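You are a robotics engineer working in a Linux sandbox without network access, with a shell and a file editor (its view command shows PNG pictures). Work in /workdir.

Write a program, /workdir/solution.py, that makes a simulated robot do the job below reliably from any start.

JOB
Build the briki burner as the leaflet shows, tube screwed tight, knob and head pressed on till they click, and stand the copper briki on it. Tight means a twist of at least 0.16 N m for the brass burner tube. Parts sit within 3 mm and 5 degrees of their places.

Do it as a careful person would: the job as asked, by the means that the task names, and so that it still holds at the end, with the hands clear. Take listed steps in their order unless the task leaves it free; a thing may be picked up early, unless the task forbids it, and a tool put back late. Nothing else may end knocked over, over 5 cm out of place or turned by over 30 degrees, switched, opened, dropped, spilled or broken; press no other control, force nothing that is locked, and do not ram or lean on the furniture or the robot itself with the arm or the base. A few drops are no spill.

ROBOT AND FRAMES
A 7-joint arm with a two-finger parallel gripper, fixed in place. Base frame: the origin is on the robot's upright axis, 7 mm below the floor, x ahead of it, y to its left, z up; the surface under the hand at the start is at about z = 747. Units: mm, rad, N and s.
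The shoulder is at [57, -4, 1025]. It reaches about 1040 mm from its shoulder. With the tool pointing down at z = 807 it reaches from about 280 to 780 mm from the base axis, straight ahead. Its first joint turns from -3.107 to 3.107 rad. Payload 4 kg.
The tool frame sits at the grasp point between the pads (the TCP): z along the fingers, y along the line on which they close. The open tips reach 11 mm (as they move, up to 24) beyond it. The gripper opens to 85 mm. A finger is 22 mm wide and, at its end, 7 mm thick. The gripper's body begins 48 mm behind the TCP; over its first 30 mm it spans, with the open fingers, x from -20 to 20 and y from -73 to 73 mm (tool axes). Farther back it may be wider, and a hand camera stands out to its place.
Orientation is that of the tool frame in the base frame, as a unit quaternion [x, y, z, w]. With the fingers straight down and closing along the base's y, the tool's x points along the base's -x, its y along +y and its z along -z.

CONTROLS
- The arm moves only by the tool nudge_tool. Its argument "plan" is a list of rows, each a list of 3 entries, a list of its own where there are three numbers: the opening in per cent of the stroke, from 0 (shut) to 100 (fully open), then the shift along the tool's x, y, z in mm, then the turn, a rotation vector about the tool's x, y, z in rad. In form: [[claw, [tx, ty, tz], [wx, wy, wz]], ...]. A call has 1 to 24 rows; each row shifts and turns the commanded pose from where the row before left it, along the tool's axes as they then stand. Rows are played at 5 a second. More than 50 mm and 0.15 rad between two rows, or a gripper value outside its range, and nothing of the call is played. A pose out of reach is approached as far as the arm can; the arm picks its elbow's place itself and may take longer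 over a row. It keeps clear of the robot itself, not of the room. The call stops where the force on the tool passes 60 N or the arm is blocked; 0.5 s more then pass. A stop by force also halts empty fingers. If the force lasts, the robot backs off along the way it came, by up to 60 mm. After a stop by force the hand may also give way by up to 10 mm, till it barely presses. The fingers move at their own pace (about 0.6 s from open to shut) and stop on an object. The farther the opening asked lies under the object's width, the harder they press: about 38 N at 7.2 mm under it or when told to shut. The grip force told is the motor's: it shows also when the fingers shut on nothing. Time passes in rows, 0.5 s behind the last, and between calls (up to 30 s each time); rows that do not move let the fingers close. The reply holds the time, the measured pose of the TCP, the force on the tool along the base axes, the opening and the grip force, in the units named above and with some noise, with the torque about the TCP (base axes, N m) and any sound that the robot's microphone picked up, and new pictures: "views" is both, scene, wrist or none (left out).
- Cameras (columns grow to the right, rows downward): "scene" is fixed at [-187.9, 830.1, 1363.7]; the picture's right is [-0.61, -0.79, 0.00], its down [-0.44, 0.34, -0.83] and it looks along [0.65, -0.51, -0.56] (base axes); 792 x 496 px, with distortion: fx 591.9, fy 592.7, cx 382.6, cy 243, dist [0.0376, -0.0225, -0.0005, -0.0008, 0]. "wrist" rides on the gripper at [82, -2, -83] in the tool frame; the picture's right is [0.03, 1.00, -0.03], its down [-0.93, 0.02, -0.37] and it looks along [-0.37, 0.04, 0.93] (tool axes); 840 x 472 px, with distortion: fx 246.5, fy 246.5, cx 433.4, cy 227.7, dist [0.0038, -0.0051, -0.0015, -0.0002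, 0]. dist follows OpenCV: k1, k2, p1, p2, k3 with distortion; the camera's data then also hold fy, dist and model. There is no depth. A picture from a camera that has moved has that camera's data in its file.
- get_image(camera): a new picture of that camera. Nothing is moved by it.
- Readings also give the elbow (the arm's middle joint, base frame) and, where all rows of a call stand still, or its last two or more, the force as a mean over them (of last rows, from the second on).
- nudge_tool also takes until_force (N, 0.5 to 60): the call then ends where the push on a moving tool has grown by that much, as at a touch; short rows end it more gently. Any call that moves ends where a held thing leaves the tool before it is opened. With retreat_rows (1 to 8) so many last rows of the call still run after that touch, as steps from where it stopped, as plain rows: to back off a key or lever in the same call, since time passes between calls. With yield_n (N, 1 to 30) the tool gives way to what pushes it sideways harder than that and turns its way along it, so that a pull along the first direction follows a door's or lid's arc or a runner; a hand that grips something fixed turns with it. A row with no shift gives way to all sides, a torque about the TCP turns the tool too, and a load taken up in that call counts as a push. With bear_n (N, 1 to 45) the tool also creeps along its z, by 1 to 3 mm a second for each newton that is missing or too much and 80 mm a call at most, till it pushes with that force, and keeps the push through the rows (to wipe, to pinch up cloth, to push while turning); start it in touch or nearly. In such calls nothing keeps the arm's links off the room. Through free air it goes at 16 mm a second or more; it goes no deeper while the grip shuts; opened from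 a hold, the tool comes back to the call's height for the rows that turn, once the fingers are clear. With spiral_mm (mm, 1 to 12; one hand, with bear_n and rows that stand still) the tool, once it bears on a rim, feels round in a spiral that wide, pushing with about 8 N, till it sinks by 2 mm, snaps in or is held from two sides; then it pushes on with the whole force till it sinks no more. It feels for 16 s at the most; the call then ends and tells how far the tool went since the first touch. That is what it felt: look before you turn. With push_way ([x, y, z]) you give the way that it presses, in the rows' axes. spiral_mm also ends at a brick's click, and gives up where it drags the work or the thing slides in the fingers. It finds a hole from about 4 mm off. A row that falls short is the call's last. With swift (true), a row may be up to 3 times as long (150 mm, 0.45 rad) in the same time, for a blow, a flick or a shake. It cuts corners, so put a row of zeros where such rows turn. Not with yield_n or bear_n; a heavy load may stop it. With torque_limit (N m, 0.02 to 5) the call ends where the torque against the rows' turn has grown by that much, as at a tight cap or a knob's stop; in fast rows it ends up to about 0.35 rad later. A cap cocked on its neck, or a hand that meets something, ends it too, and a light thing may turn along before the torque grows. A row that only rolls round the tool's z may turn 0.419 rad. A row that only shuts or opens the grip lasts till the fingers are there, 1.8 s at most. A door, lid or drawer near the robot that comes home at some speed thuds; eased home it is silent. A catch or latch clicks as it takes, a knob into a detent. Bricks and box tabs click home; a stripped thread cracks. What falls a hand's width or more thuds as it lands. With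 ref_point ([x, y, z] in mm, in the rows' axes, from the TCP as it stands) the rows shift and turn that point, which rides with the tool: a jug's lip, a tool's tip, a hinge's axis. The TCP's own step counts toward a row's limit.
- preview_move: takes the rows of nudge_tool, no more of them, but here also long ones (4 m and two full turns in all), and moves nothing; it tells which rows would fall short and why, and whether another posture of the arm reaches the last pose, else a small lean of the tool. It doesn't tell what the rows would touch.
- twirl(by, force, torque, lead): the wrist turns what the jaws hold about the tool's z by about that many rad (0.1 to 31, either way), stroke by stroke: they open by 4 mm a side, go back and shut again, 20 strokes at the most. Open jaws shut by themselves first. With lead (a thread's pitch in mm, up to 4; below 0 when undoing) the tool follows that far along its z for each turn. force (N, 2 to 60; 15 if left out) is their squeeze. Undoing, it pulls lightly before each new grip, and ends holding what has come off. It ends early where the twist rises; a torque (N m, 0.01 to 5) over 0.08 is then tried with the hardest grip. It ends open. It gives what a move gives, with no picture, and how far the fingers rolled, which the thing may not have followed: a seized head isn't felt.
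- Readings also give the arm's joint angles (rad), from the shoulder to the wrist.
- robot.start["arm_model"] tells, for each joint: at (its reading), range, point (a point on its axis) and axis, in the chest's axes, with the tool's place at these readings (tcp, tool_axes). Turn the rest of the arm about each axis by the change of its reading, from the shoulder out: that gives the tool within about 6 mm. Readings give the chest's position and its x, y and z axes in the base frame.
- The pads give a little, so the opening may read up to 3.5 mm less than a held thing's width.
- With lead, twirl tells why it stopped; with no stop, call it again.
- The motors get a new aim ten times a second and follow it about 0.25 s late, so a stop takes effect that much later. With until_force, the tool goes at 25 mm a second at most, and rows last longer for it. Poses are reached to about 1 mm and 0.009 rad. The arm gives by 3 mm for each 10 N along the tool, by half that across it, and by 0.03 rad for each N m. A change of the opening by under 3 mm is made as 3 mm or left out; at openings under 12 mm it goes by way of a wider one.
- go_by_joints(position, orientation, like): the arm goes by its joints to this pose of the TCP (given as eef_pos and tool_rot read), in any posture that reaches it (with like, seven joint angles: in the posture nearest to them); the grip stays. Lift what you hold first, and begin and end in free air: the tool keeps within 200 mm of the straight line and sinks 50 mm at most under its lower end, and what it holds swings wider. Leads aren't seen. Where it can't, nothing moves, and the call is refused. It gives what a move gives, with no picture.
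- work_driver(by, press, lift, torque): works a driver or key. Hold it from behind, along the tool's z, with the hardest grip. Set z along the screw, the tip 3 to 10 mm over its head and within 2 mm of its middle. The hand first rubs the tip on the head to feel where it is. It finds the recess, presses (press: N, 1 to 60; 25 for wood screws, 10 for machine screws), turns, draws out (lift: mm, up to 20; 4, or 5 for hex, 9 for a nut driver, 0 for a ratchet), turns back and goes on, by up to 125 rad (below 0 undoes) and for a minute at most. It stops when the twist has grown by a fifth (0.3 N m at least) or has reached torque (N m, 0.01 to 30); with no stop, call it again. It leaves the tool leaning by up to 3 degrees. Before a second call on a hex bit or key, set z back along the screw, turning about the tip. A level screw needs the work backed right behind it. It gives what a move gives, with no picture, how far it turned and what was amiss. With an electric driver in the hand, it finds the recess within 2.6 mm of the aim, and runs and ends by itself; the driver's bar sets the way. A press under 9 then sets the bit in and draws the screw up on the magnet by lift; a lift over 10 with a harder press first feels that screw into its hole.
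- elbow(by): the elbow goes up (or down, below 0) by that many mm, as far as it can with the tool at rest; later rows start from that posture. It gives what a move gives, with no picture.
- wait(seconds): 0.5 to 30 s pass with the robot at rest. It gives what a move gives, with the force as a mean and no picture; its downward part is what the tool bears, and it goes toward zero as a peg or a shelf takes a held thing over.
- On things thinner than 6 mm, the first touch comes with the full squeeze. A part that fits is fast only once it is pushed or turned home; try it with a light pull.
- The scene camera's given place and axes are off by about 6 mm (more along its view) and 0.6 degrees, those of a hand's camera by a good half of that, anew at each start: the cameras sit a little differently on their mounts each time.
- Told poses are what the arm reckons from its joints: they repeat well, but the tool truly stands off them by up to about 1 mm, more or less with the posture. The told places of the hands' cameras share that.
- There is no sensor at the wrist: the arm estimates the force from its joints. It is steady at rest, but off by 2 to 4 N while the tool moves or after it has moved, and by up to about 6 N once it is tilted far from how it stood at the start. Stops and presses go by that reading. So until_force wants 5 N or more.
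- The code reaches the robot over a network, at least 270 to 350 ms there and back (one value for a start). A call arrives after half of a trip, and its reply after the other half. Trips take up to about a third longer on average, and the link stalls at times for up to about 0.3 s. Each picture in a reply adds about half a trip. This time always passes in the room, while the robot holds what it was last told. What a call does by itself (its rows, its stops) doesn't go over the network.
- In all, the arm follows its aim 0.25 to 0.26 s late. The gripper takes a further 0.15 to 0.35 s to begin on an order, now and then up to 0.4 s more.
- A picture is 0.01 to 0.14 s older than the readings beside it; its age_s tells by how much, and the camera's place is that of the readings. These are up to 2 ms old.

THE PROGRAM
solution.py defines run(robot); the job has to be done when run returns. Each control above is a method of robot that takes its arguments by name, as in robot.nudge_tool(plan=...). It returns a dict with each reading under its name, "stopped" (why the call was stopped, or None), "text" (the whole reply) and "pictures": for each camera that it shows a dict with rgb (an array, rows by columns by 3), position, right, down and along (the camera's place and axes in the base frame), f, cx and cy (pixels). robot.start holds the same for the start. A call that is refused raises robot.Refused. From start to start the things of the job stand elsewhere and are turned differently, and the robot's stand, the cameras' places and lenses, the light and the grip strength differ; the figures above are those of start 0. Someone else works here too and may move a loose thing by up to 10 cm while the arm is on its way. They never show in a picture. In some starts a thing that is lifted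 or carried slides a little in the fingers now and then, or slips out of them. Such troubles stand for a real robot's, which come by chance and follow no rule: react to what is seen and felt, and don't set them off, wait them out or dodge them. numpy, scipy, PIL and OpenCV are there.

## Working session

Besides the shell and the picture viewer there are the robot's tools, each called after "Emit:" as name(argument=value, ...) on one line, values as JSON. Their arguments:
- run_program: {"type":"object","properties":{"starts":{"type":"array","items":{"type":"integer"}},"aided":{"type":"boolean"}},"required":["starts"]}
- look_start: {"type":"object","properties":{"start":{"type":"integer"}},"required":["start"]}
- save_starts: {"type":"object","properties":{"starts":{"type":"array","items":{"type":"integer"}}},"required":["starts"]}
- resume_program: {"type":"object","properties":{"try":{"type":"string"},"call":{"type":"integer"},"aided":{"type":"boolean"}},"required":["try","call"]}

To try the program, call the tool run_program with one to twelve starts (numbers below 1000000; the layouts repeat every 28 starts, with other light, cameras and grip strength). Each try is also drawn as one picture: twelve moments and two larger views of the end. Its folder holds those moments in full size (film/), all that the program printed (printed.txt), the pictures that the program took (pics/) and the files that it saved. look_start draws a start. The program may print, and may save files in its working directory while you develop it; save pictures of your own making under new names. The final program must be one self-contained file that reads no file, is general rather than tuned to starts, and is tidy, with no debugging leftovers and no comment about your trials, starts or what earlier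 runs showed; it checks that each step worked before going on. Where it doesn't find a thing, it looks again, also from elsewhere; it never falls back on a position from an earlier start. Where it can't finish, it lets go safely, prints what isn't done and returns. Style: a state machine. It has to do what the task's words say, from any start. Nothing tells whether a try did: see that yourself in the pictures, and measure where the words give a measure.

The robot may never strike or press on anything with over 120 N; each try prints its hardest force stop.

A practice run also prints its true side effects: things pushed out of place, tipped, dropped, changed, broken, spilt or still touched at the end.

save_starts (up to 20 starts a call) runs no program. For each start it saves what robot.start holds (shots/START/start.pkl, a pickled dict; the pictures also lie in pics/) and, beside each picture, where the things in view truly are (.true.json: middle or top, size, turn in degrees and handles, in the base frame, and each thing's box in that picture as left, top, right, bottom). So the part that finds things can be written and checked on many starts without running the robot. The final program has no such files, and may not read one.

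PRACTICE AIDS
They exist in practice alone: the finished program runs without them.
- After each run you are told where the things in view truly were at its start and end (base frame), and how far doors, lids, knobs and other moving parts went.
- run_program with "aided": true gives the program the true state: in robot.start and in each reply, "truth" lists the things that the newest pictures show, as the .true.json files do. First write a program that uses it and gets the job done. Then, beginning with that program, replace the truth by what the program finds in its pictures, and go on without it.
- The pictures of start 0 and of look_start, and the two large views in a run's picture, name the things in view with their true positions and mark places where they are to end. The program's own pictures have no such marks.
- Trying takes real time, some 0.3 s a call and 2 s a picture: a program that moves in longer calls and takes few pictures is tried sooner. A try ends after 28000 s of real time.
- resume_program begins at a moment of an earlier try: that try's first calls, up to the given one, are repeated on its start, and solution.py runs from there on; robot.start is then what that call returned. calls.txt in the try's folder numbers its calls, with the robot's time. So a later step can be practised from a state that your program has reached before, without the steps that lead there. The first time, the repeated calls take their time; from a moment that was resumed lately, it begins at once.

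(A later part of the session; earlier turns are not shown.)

View /workdir/tmp/m0.jpg

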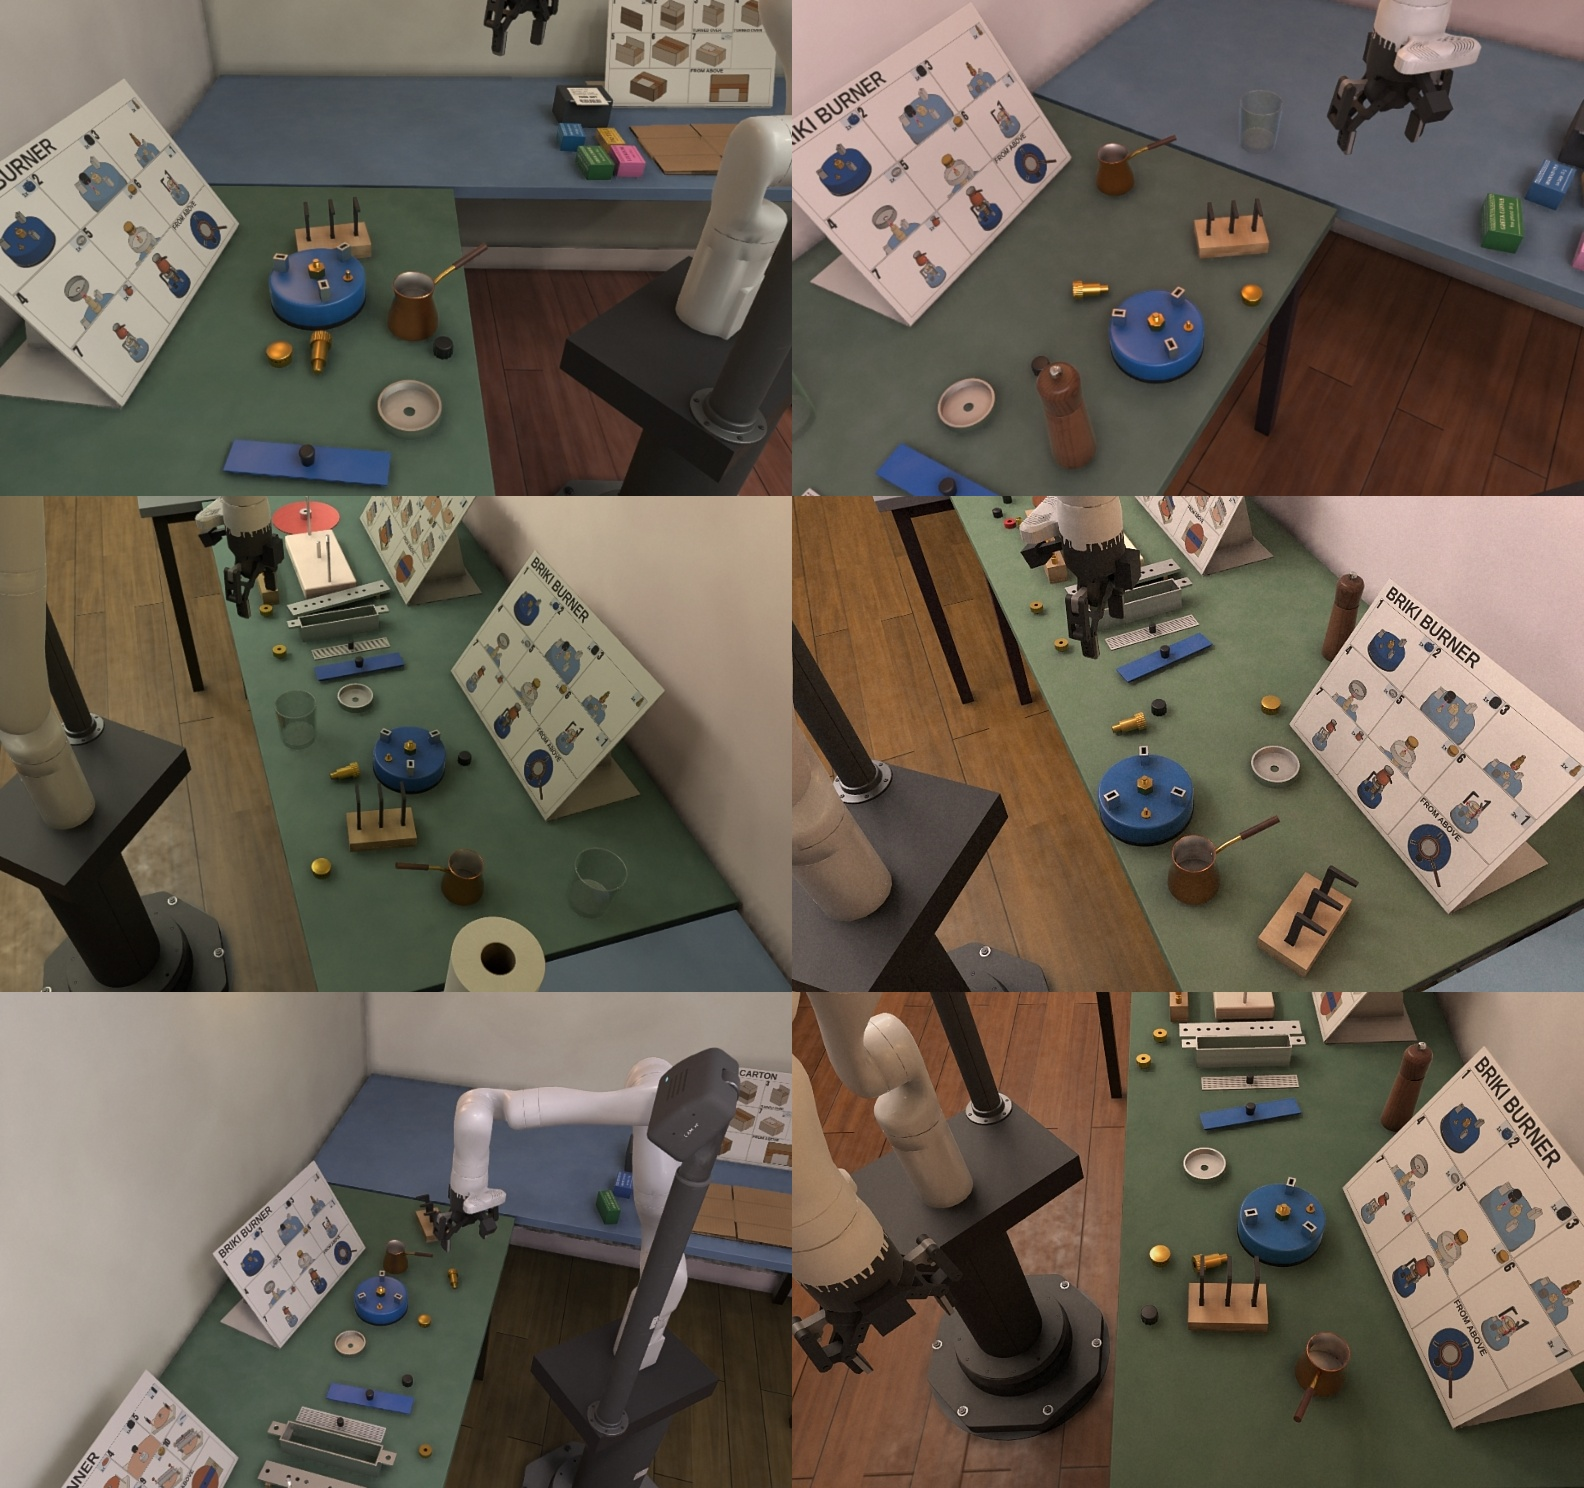

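View /workdir/tmp/m1.jpg

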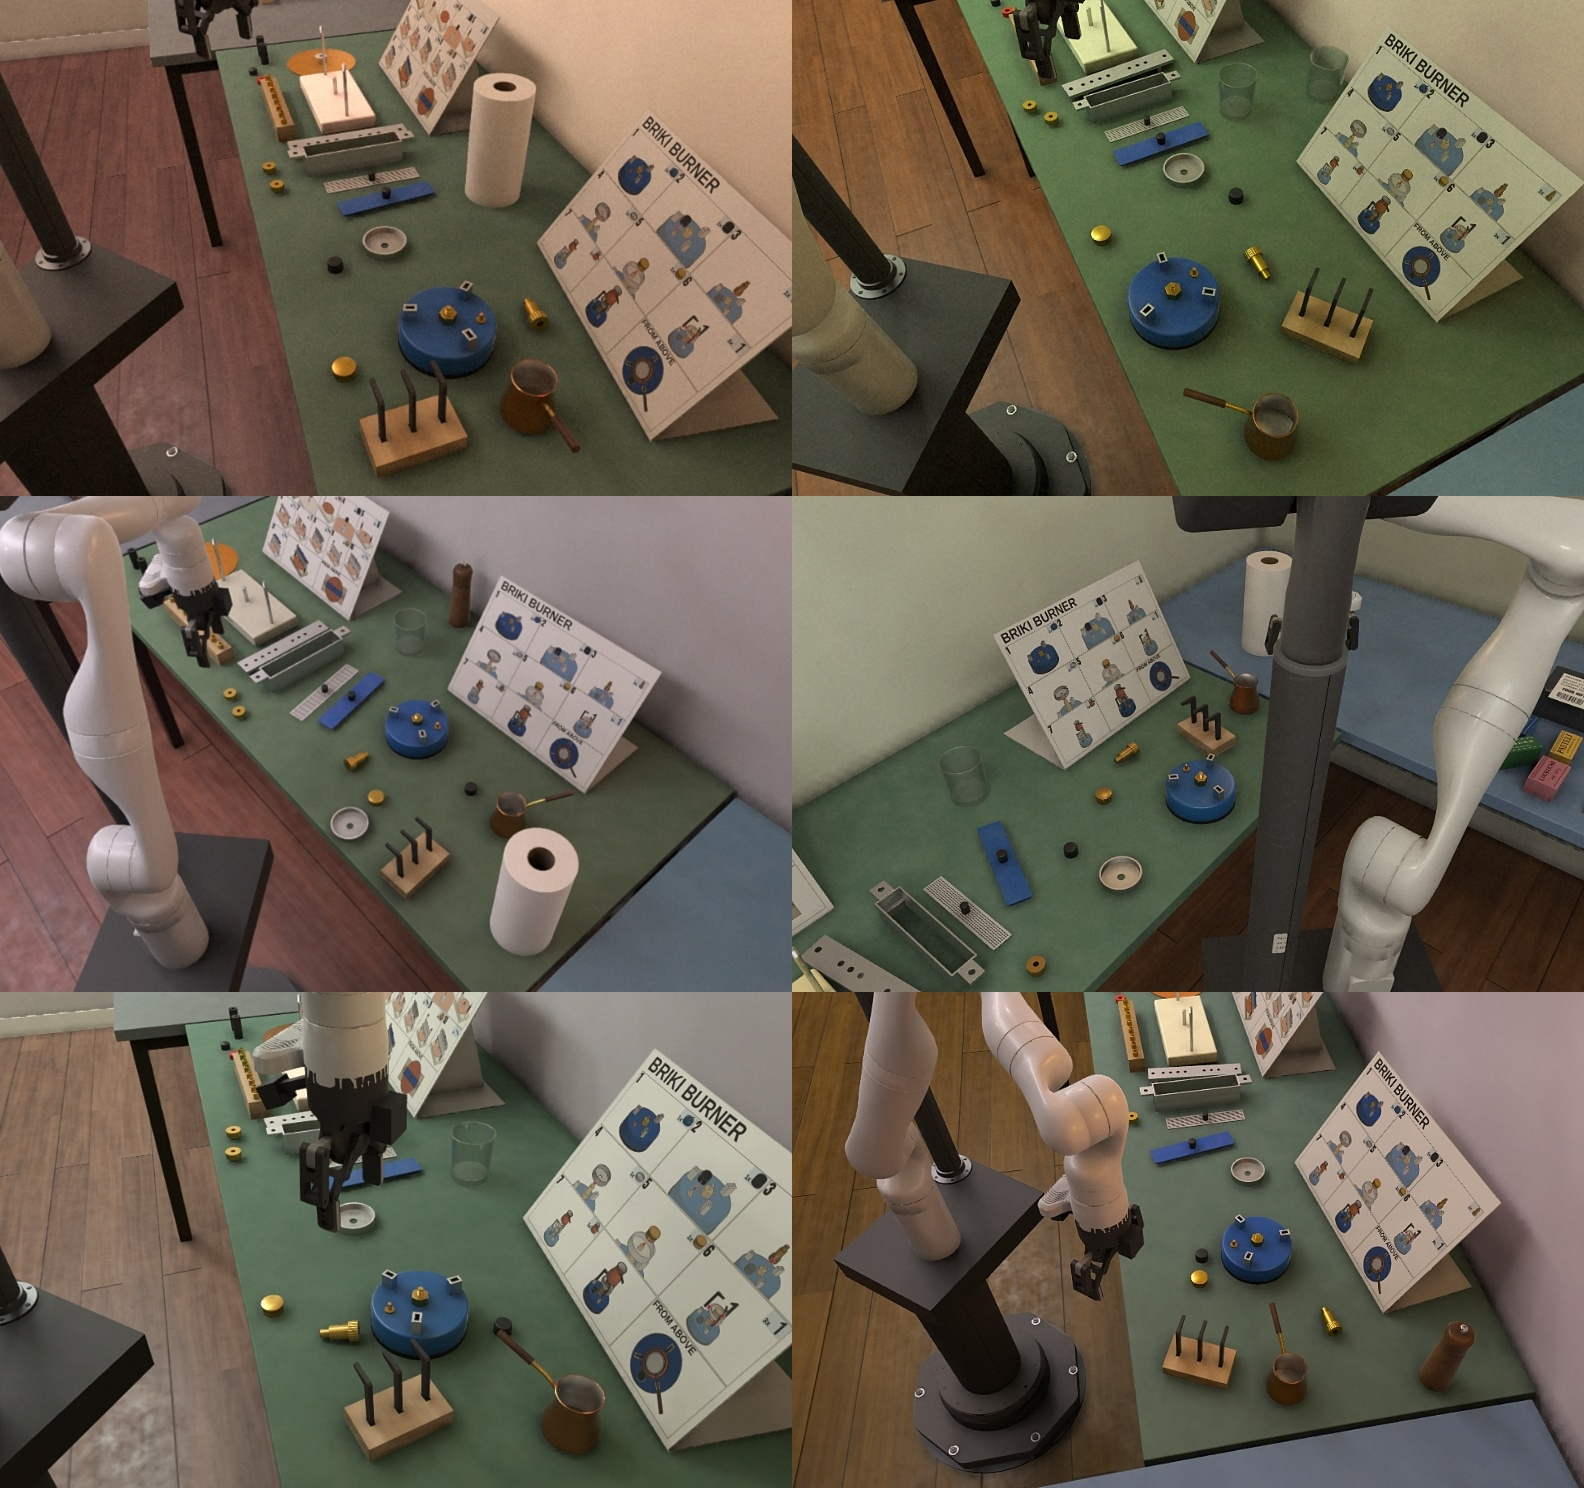

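View /workdir/tmp/m2.jpg

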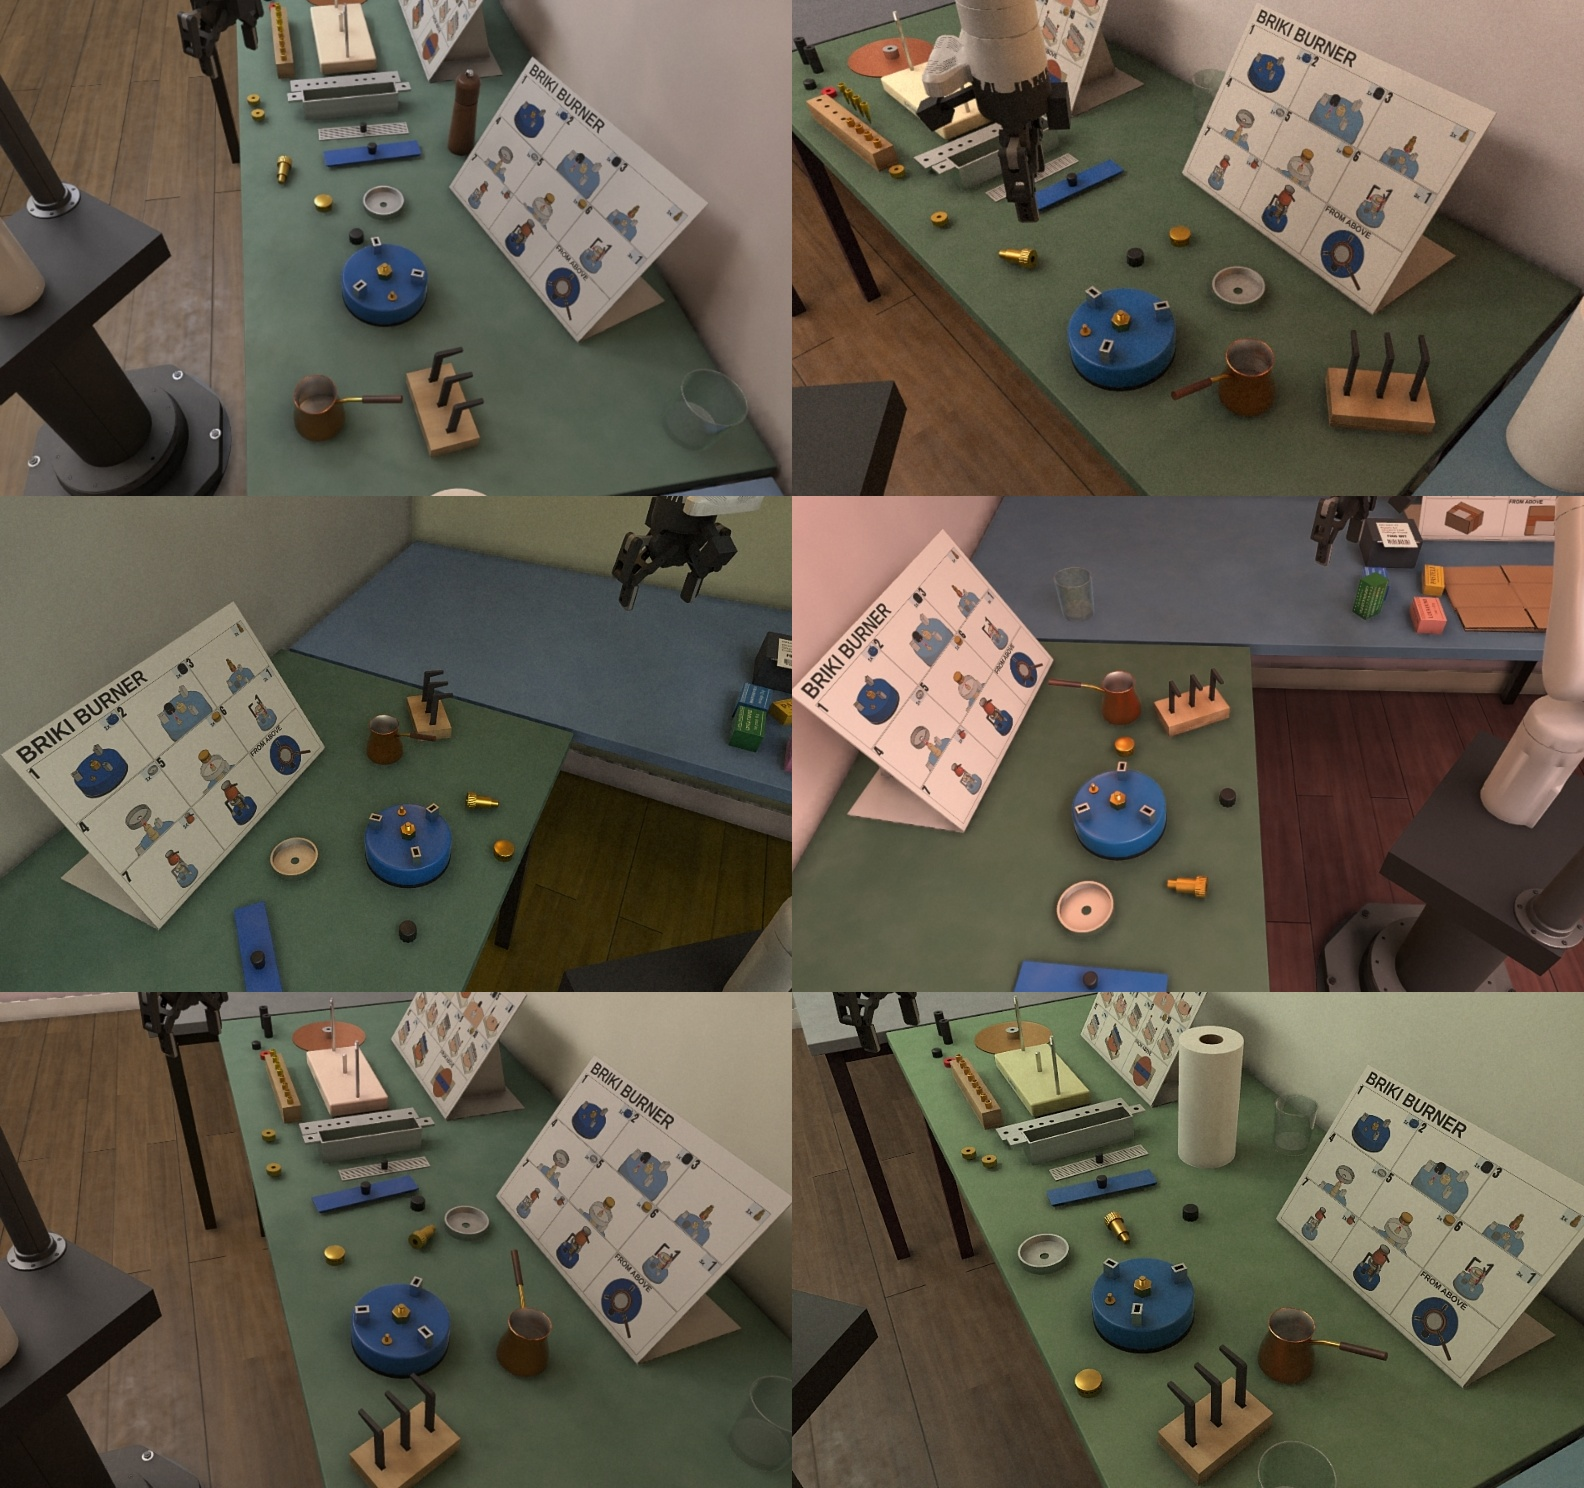

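View /workdir/tmp/m3.jpg

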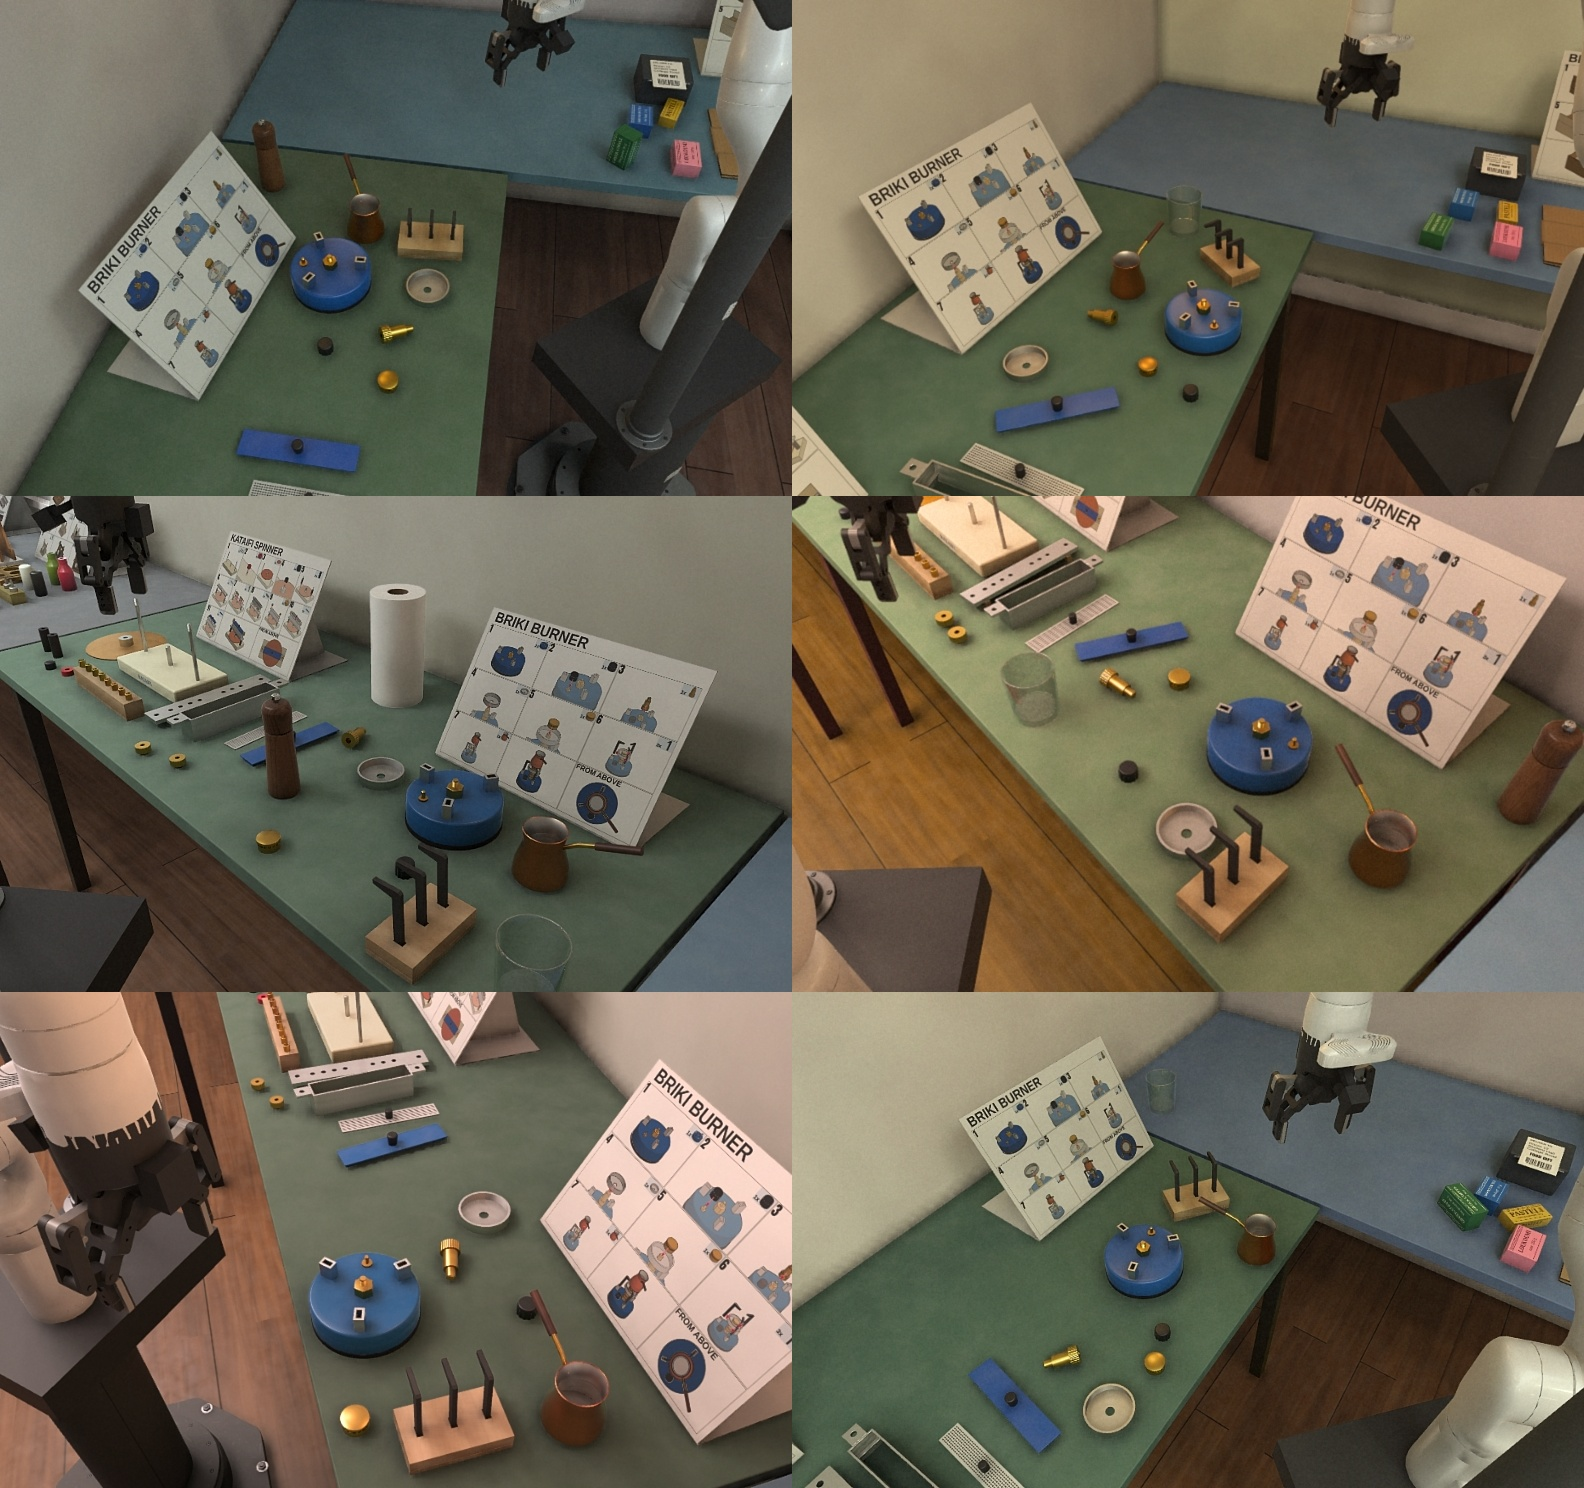

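View /workdir/tmp/m4.jpg

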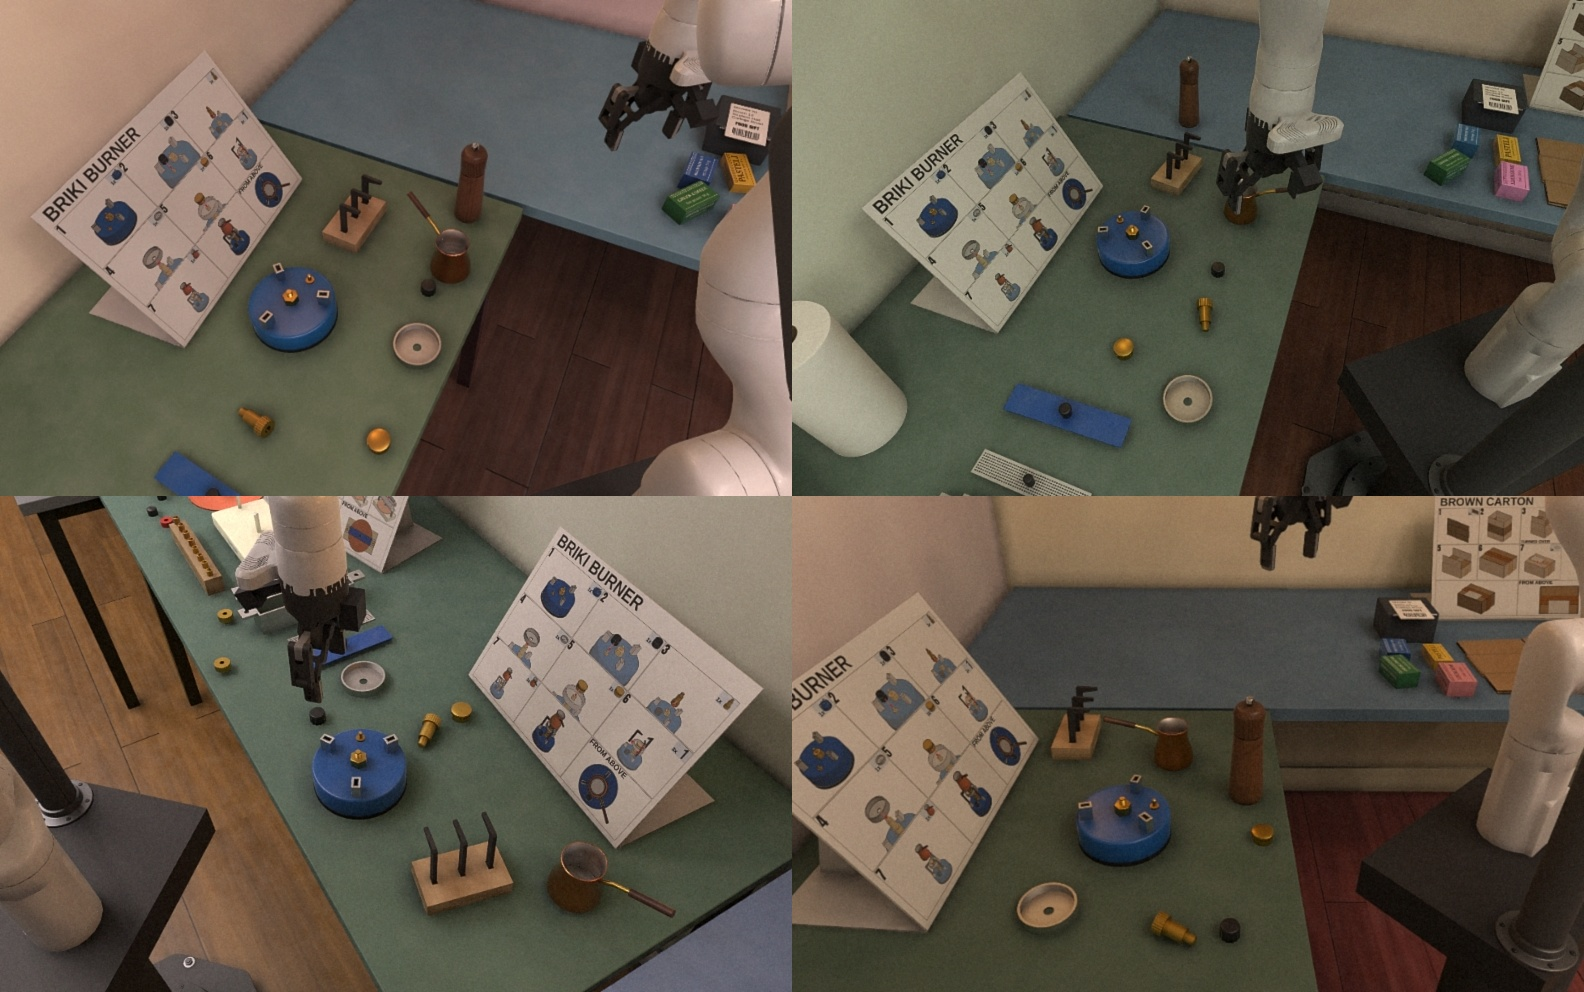

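```bash
cd /workdir/tmp; python3 -c "
import cv2,numpy as np
im=cv2.imread('../shots/13/pics/000_scene.png')
src=np.float32([[1257-792,3],[1495-792,113],[1374-792,313],[1183-792,175]])
H=cv2.getPerspectiveTransform(src,np.float32([[0,0],[1300,0],[1300,1000],[0,1000]]))
cv2.imwrite('leaf.jpg',cv2.warpPerspective(im,H,(1300,1000),flags=cv2.INTER_CUBIC))
"
```

```text
(no output)
```

View /workdir/tmp/leaf.jpg

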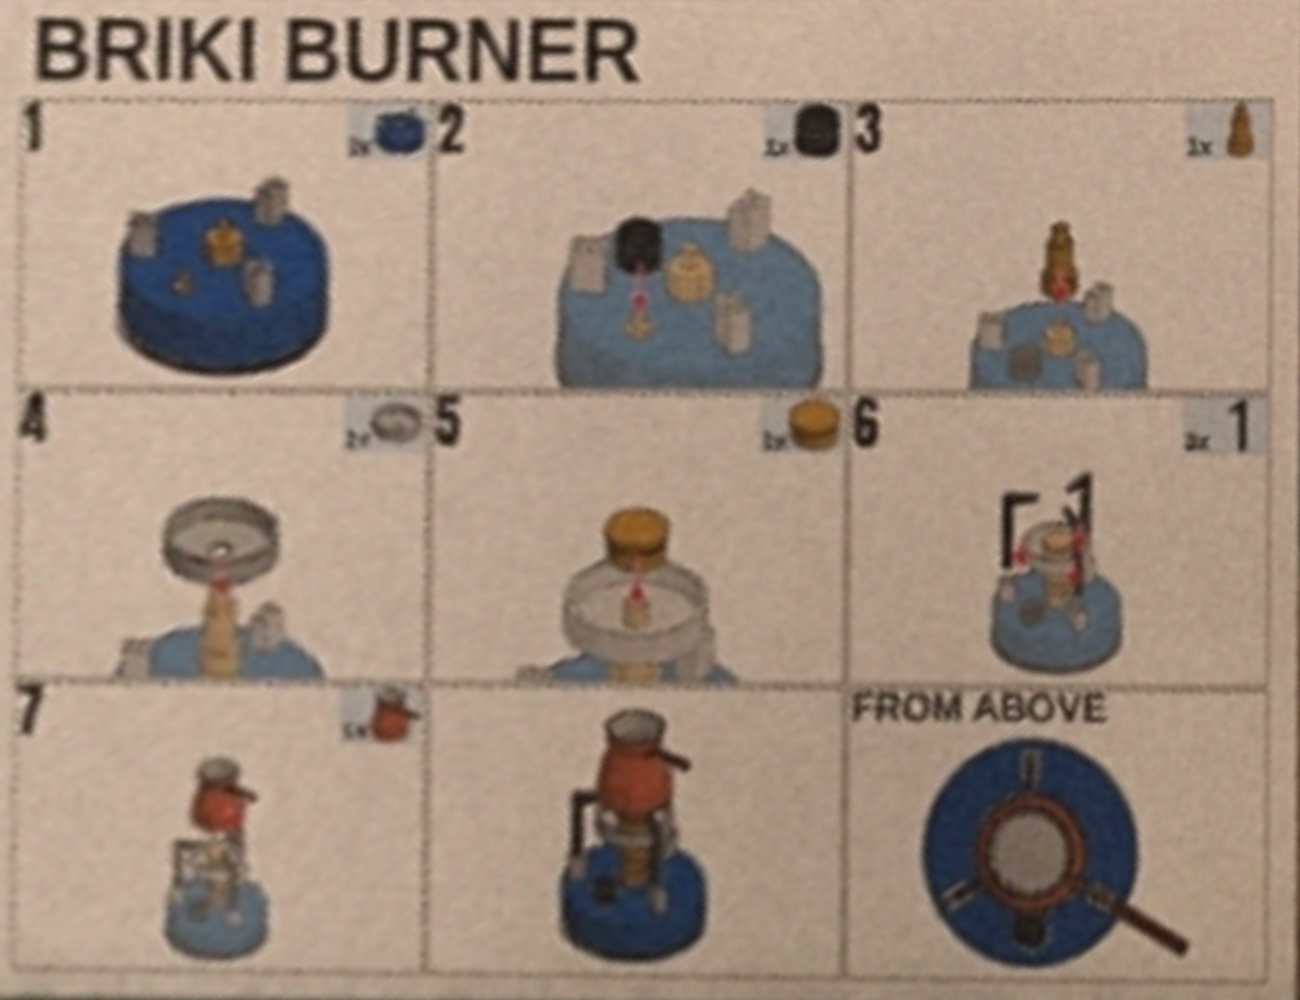

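```bash
cd /workdir; mkdir -p dev; cat > dev/base.py <<'E'
import numpy as np, pickle, json
from scipy.spatial.transform import Rotation as Rot
def down(yaw):
    """fingers down; the hand camera looks out along yaw"""
    c,s=np.cos(yaw),np.sin(yaw)
    return np.array([[-c,-s,0],[-s,c,0],[0,0,-1.0]])
def rv(v): return Rot.from_rotvec(v).as_matrix()
class Arm:
    def __init__(s,robot):
        s.r=robot; s.last=robot.start; s.claw=100.0 if robot.start['grip_width']>80 else 0.0
        s.sync(); s.log=[]
    def sync(s):
        s.p=np.array(s.last['eef_pos'],float); s.R=Rot.from_quat(s.last['tool_rot']).as_matrix()
    def meas(s): return np.array(s.last['eef_pos'],float), Rot.from_quat(s.last['tool_rot']).as_matrix()
    def note(s,r,tag=''):
        s.last=r
        print(tag,'t',r['time'],'p',r['eef_pos'],'F',r['force'],'T',r['wrist_torque'],'w',r['grip_width'],r['grip_force'],'q',r['joint angles'],'stop',r['stopped'])
        s.log.append({k:v for k,v in r.items()}|{'tag':tag})
        return r
    def rows(s,p,R,step=45,turn=0.14,n=None):
        w=Rot.from_matrix(s.R.T@R).as_rotvec(); d=p-s.p
        if n is None: n=int(max(1,np.ceil(np.linalg.norm(d)/step),np.ceil(np.linalg.norm(w)/turn)))
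        out=[]
        for i in range(n):
            out.append([s.claw,(s.R.T@d/n).tolist(),(w/n).tolist()]); s.R=s.R@rv(w/n)
        s.p=np.array(p,float)
        return out
    def still(s,n): return [[s.claw,[0,0,0],[0,0,0]]]*n
    def play(s,rows,tag='',**k):
        while rows:
            kk=dict(k)
            if len(rows)>24: kk.pop('views',None)
            r=s.note(s.r.nudge_tool(plan=rows[:24],**kk),tag); rows=rows[24:]
            if r['stopped']: s.sync(); break
        return r
    def move(s,p,R=None,step=45,tag='',hold=0,**k):
        R=s.R if R is None else R
        return s.play(s.rows(np.array(p,float),R,step)+s.still(hold),tag,**k)
    def grip(s,mm,tag='grip'):
        s.claw=float(np.clip(mm/85*100,0,100)); return s.play(s.still(1),tag)
    def pic(s,cam='wrist',tag='pic'): return s.note(s.r.get_image(camera=cam),tag)
    def dump(s): pickle.dump(s.log,open('log.pkl','wb'))
E
cat > dev/e1.py <<'E'
def run(robot):
    a=Arm(robot)
    print(robot.start['truth'])
    T={t['name']:t for t in robot.start['truth']}
    def look(c,yaw,h,back=0,tilt=0):
        R=down(yaw)@rv([0,tilt,0])
        p=np.array(c,float)-R[:,2]*h-R[:,0]*back
        a.move(p,R,hold=2,views='wrist',tag='look')
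        pm,Rm=a.meas(); print('  err',np.round(pm-p,2),np.round(Rot.from_matrix(Rm.T@R).as_rotvec(),4))
    c=np.array(T['blue burner tank']['centre']); c[2]=823
    look(c,0.7,200,20)
    print(a.last['text'])
    for y in (0.7,1.7,2.7,3.7):
        look(c,y,45,0)
    look(c,2.2,45,20)
    look(c,0.7,35,0,-0.6)
    look(c,0.7,150,0)
    for n in ('brass burner tube','brass burner head','steel wind shield','black valve knob','copper briki','black pot support'):
        t=T[n]; c=np.array(t['centre']); c[2]=t['foot_top_z'][1]
        a.move([c[0],c[1],950],down(0.7))
        look(c,0.7,30,5)
        a.move([c[0],c[1],950],down(2.2))
        look(c,2.2,30 if n!='black valve knob' else 110,5)
        a.move([c[0],c[1],950])
    a.move([540,480,1050],down(0.75)@rv([0,-0.5,0]),hold=2,views='both')
    print(a.pic()['text'])
    a.dump()
E
cat dev/base.py dev/e1.py > solution.py
```

```text
(no output)
```

Emit:
run_program(starts=[0], aided=true)

```text
start 0: the program crashed; ended at 95 s after 40 calls; force stops 1, the hardest at 95 N; side effects: none; picture: runs/004_start0/film.png
truly, at the start (base frame, mm): blue burner tank middle [469.0, 463.0, 785.0], turned -52.0 degrees; steel wind shield middle [198.0, 496.0, 756.0], turned -61.0 degrees; black pot support middle [535.0, 336.0, 804.0], turned -27.0 degrees; black pot support middle [554.0, 374.0, 804.0], turned -27.0 degrees; black pot support middle [574.0, 412.0, 804.0], turned -27.0 degrees; copper briki middle [317.0, 340.0, 803.0], turned -100.0 degrees; black valve knob middle [252.0, 387.0, 757.0], turned -21.0 degrees; brass burner tube middle [349.0, 538.0, 760.0], turned 141.0 degrees; brass burner head middle [387.0, 581.0, 757.0], turned 62.0 degrees
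truly, at the end (base frame, mm): blue burner tank middle [466.0, 463.0, 785.0], turned -52.0 degrees; steel wind shield middle [198.0, 496.0, 756.0], turned -61.0 degrees; black pot support middle [530.0, 337.0, 803.0], turned -24.0 degrees; black pot support middle [551.0, 374.0, 804.0], turned -24.0 degrees; black pot support middle [566.0, 418.0, 803.0], turned -24.0 degrees; copper briki middle [317.0, 340.0, 803.0], turned -100.0 degrees; black valve knob middle [252.0, 387.0, 757.0], turned -21.0 degrees; brass burner tube middle [349.0, 538.0, 760.0], turned 141.0 degrees; brass burner head middle [387.0, 581.0, 757.0], turned 62.0 degrees; small parts block middle [566.0, 372.0, 761.0], turned -24.0 degrees; briki burner leaflet middle [665.0, 698.0, 888.0], turned -46.0 degrees
p None
look t 74.2 p [321.0, 343.0, 889.3] F [-0.2, 0.1, 0.1] T [0.02, -0.07, 0.18] w 85.2 0.2 q [0.168, 1.143, -1.62, 1.768, 1.141, 1.536, 1.908] stop None
  err [ 0.18 -0.22  0.3 ] [-0.0012 -0.0026  0.0049]
 t 77.5 p [315.4, 339.7, 942.9] F [0.4, 1.4, -0.4] T [-0.04, -0.01, 0.03] w 85.2 0.0 q [0.291, 1.4, -2.093, 1.712, 1.299, 2.051, 3.056] stop None
look t 79.2 p [313.1, 343.7, 881.9] F [-0.7, 0.2, 0.5] T [0.09, -0.17, 0.06] w 85.2 0.0 q [0.264, 1.464, -1.967, 1.798, 1.367, 1.929, 3.051] stop None
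  err [-0.96 -0.34 -7.1 ] [ 0.      0.     -0.1712]
 t 80.6 p [315.5, 339.8, 943.9] F [-0.3, 0.5, -1.2] T [0.0, -0.05, -0.08] w 85.2 0.1 q [0.29, 1.396, -2.091, 1.712, 1.297, 2.047, 3.056] stop None
 t 83.7 p [581.2, 368.2, 942.9] F [-0.4, 0.6, -0.8] T [0.0, -0.12, 0.04] w 85.2 0.1 q [0.288, 1.229, -1.564, 0.763, 1.323, 1.819, 2.594] stop None
look t 85.3 p [585.2, 370.9, 877.4] F [-0.6, 0.1, 1.2] T [0.02, -0.1, 0.08] w 85.2 0.0 q [0.248, 1.325, -1.564, 0.878, 1.375, 1.721, 2.536] stop None
  err [  7.38 -44.32  -6.6 ] [ 0.0019  0.0007 -0.1678]
 t 87.5 p [583.8, 369.4, 899.9] F [-0.1, 0.1, -0.8] T [-0.02, 0.15, 0.05] w 85.2 0.1 q [0.269, 1.37, -1.775, 0.853, 1.553, 1.855, 3.056] stop None
look t 89.2 p [586.0, 373.6, 834.0] F [-0.9, 1.5, -0.4] T [-0.16, -0.09, -0.02] w 85.2 0.1 q [0.243, 1.442, -1.681, 0.923, 1.536, 1.737, 3.023] stop None
  err [ 14.94 -42.44 -50.  ] [-2.8000e-03 -9.0000e-04 -1.1411e+00]
 t 90.6 p [583.2, 369.4, 900.4] F [0.2, 0.1, -0.2] T [0.05, -0.12, 0.0] w 85.2 0.0 q [0.265, 1.361, -1.754, 0.859, 1.531, 1.845, 3.053] stop None
 t 94.0 p [630.9, 428.6, 999.9] F [0.0, 0.7, 1.3] T [0.02, 0.24, -0.1] w 85.2 0.0 q [0.567, 1.197, -1.504, 0.642, 1.812, 1.822, 1.653] stop None
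Traceback (most recent call last):
  File "solution.py", line 68, in run
    print(a.pic()['text'])
          ~~~~~^^
  File "solution.py", line 41, in pic
    def pic(s,cam='wrist',tag='pic'): return s.note(s.r.get_image(camera=cam),tag)
                                             ~~~~~~^^^^^^^^^^^^^^^^^^^^^^^^^^^^^^^
  File "solution.py", line 17, in note
    print(tag,'t',r['time'],'p',r['eef_pos'],'F',r['force'],'T',r['wrist_torque'],'w',r['grip_width'],r['grip_force'],'q',r['joint angles'],'stop',r['stopped'])
                  ~^^^^^^^^
KeyError: 'time'
```

Emit:
save_starts(starts=[28,29,56,57,1000,1001])

```text
shots/28: start.pkl, pics/000_scene.true.json, pics/000_wrist.true.json
shots/29: start.pkl, pics/000_scene.true.json, pics/000_wrist.true.json
shots/56: start.pkl, pics/000_scene.true.json, pics/000_wrist.true.json
shots/57: start.pkl, pics/000_scene.true.json, pics/000_wrist.true.json
shots/1000: start.pkl, pics/000_scene.true.json, pics/000_wrist.true.json
shots/1001: start.pkl, pics/000_scene.true.json, pics/000_wrist.true.json
```

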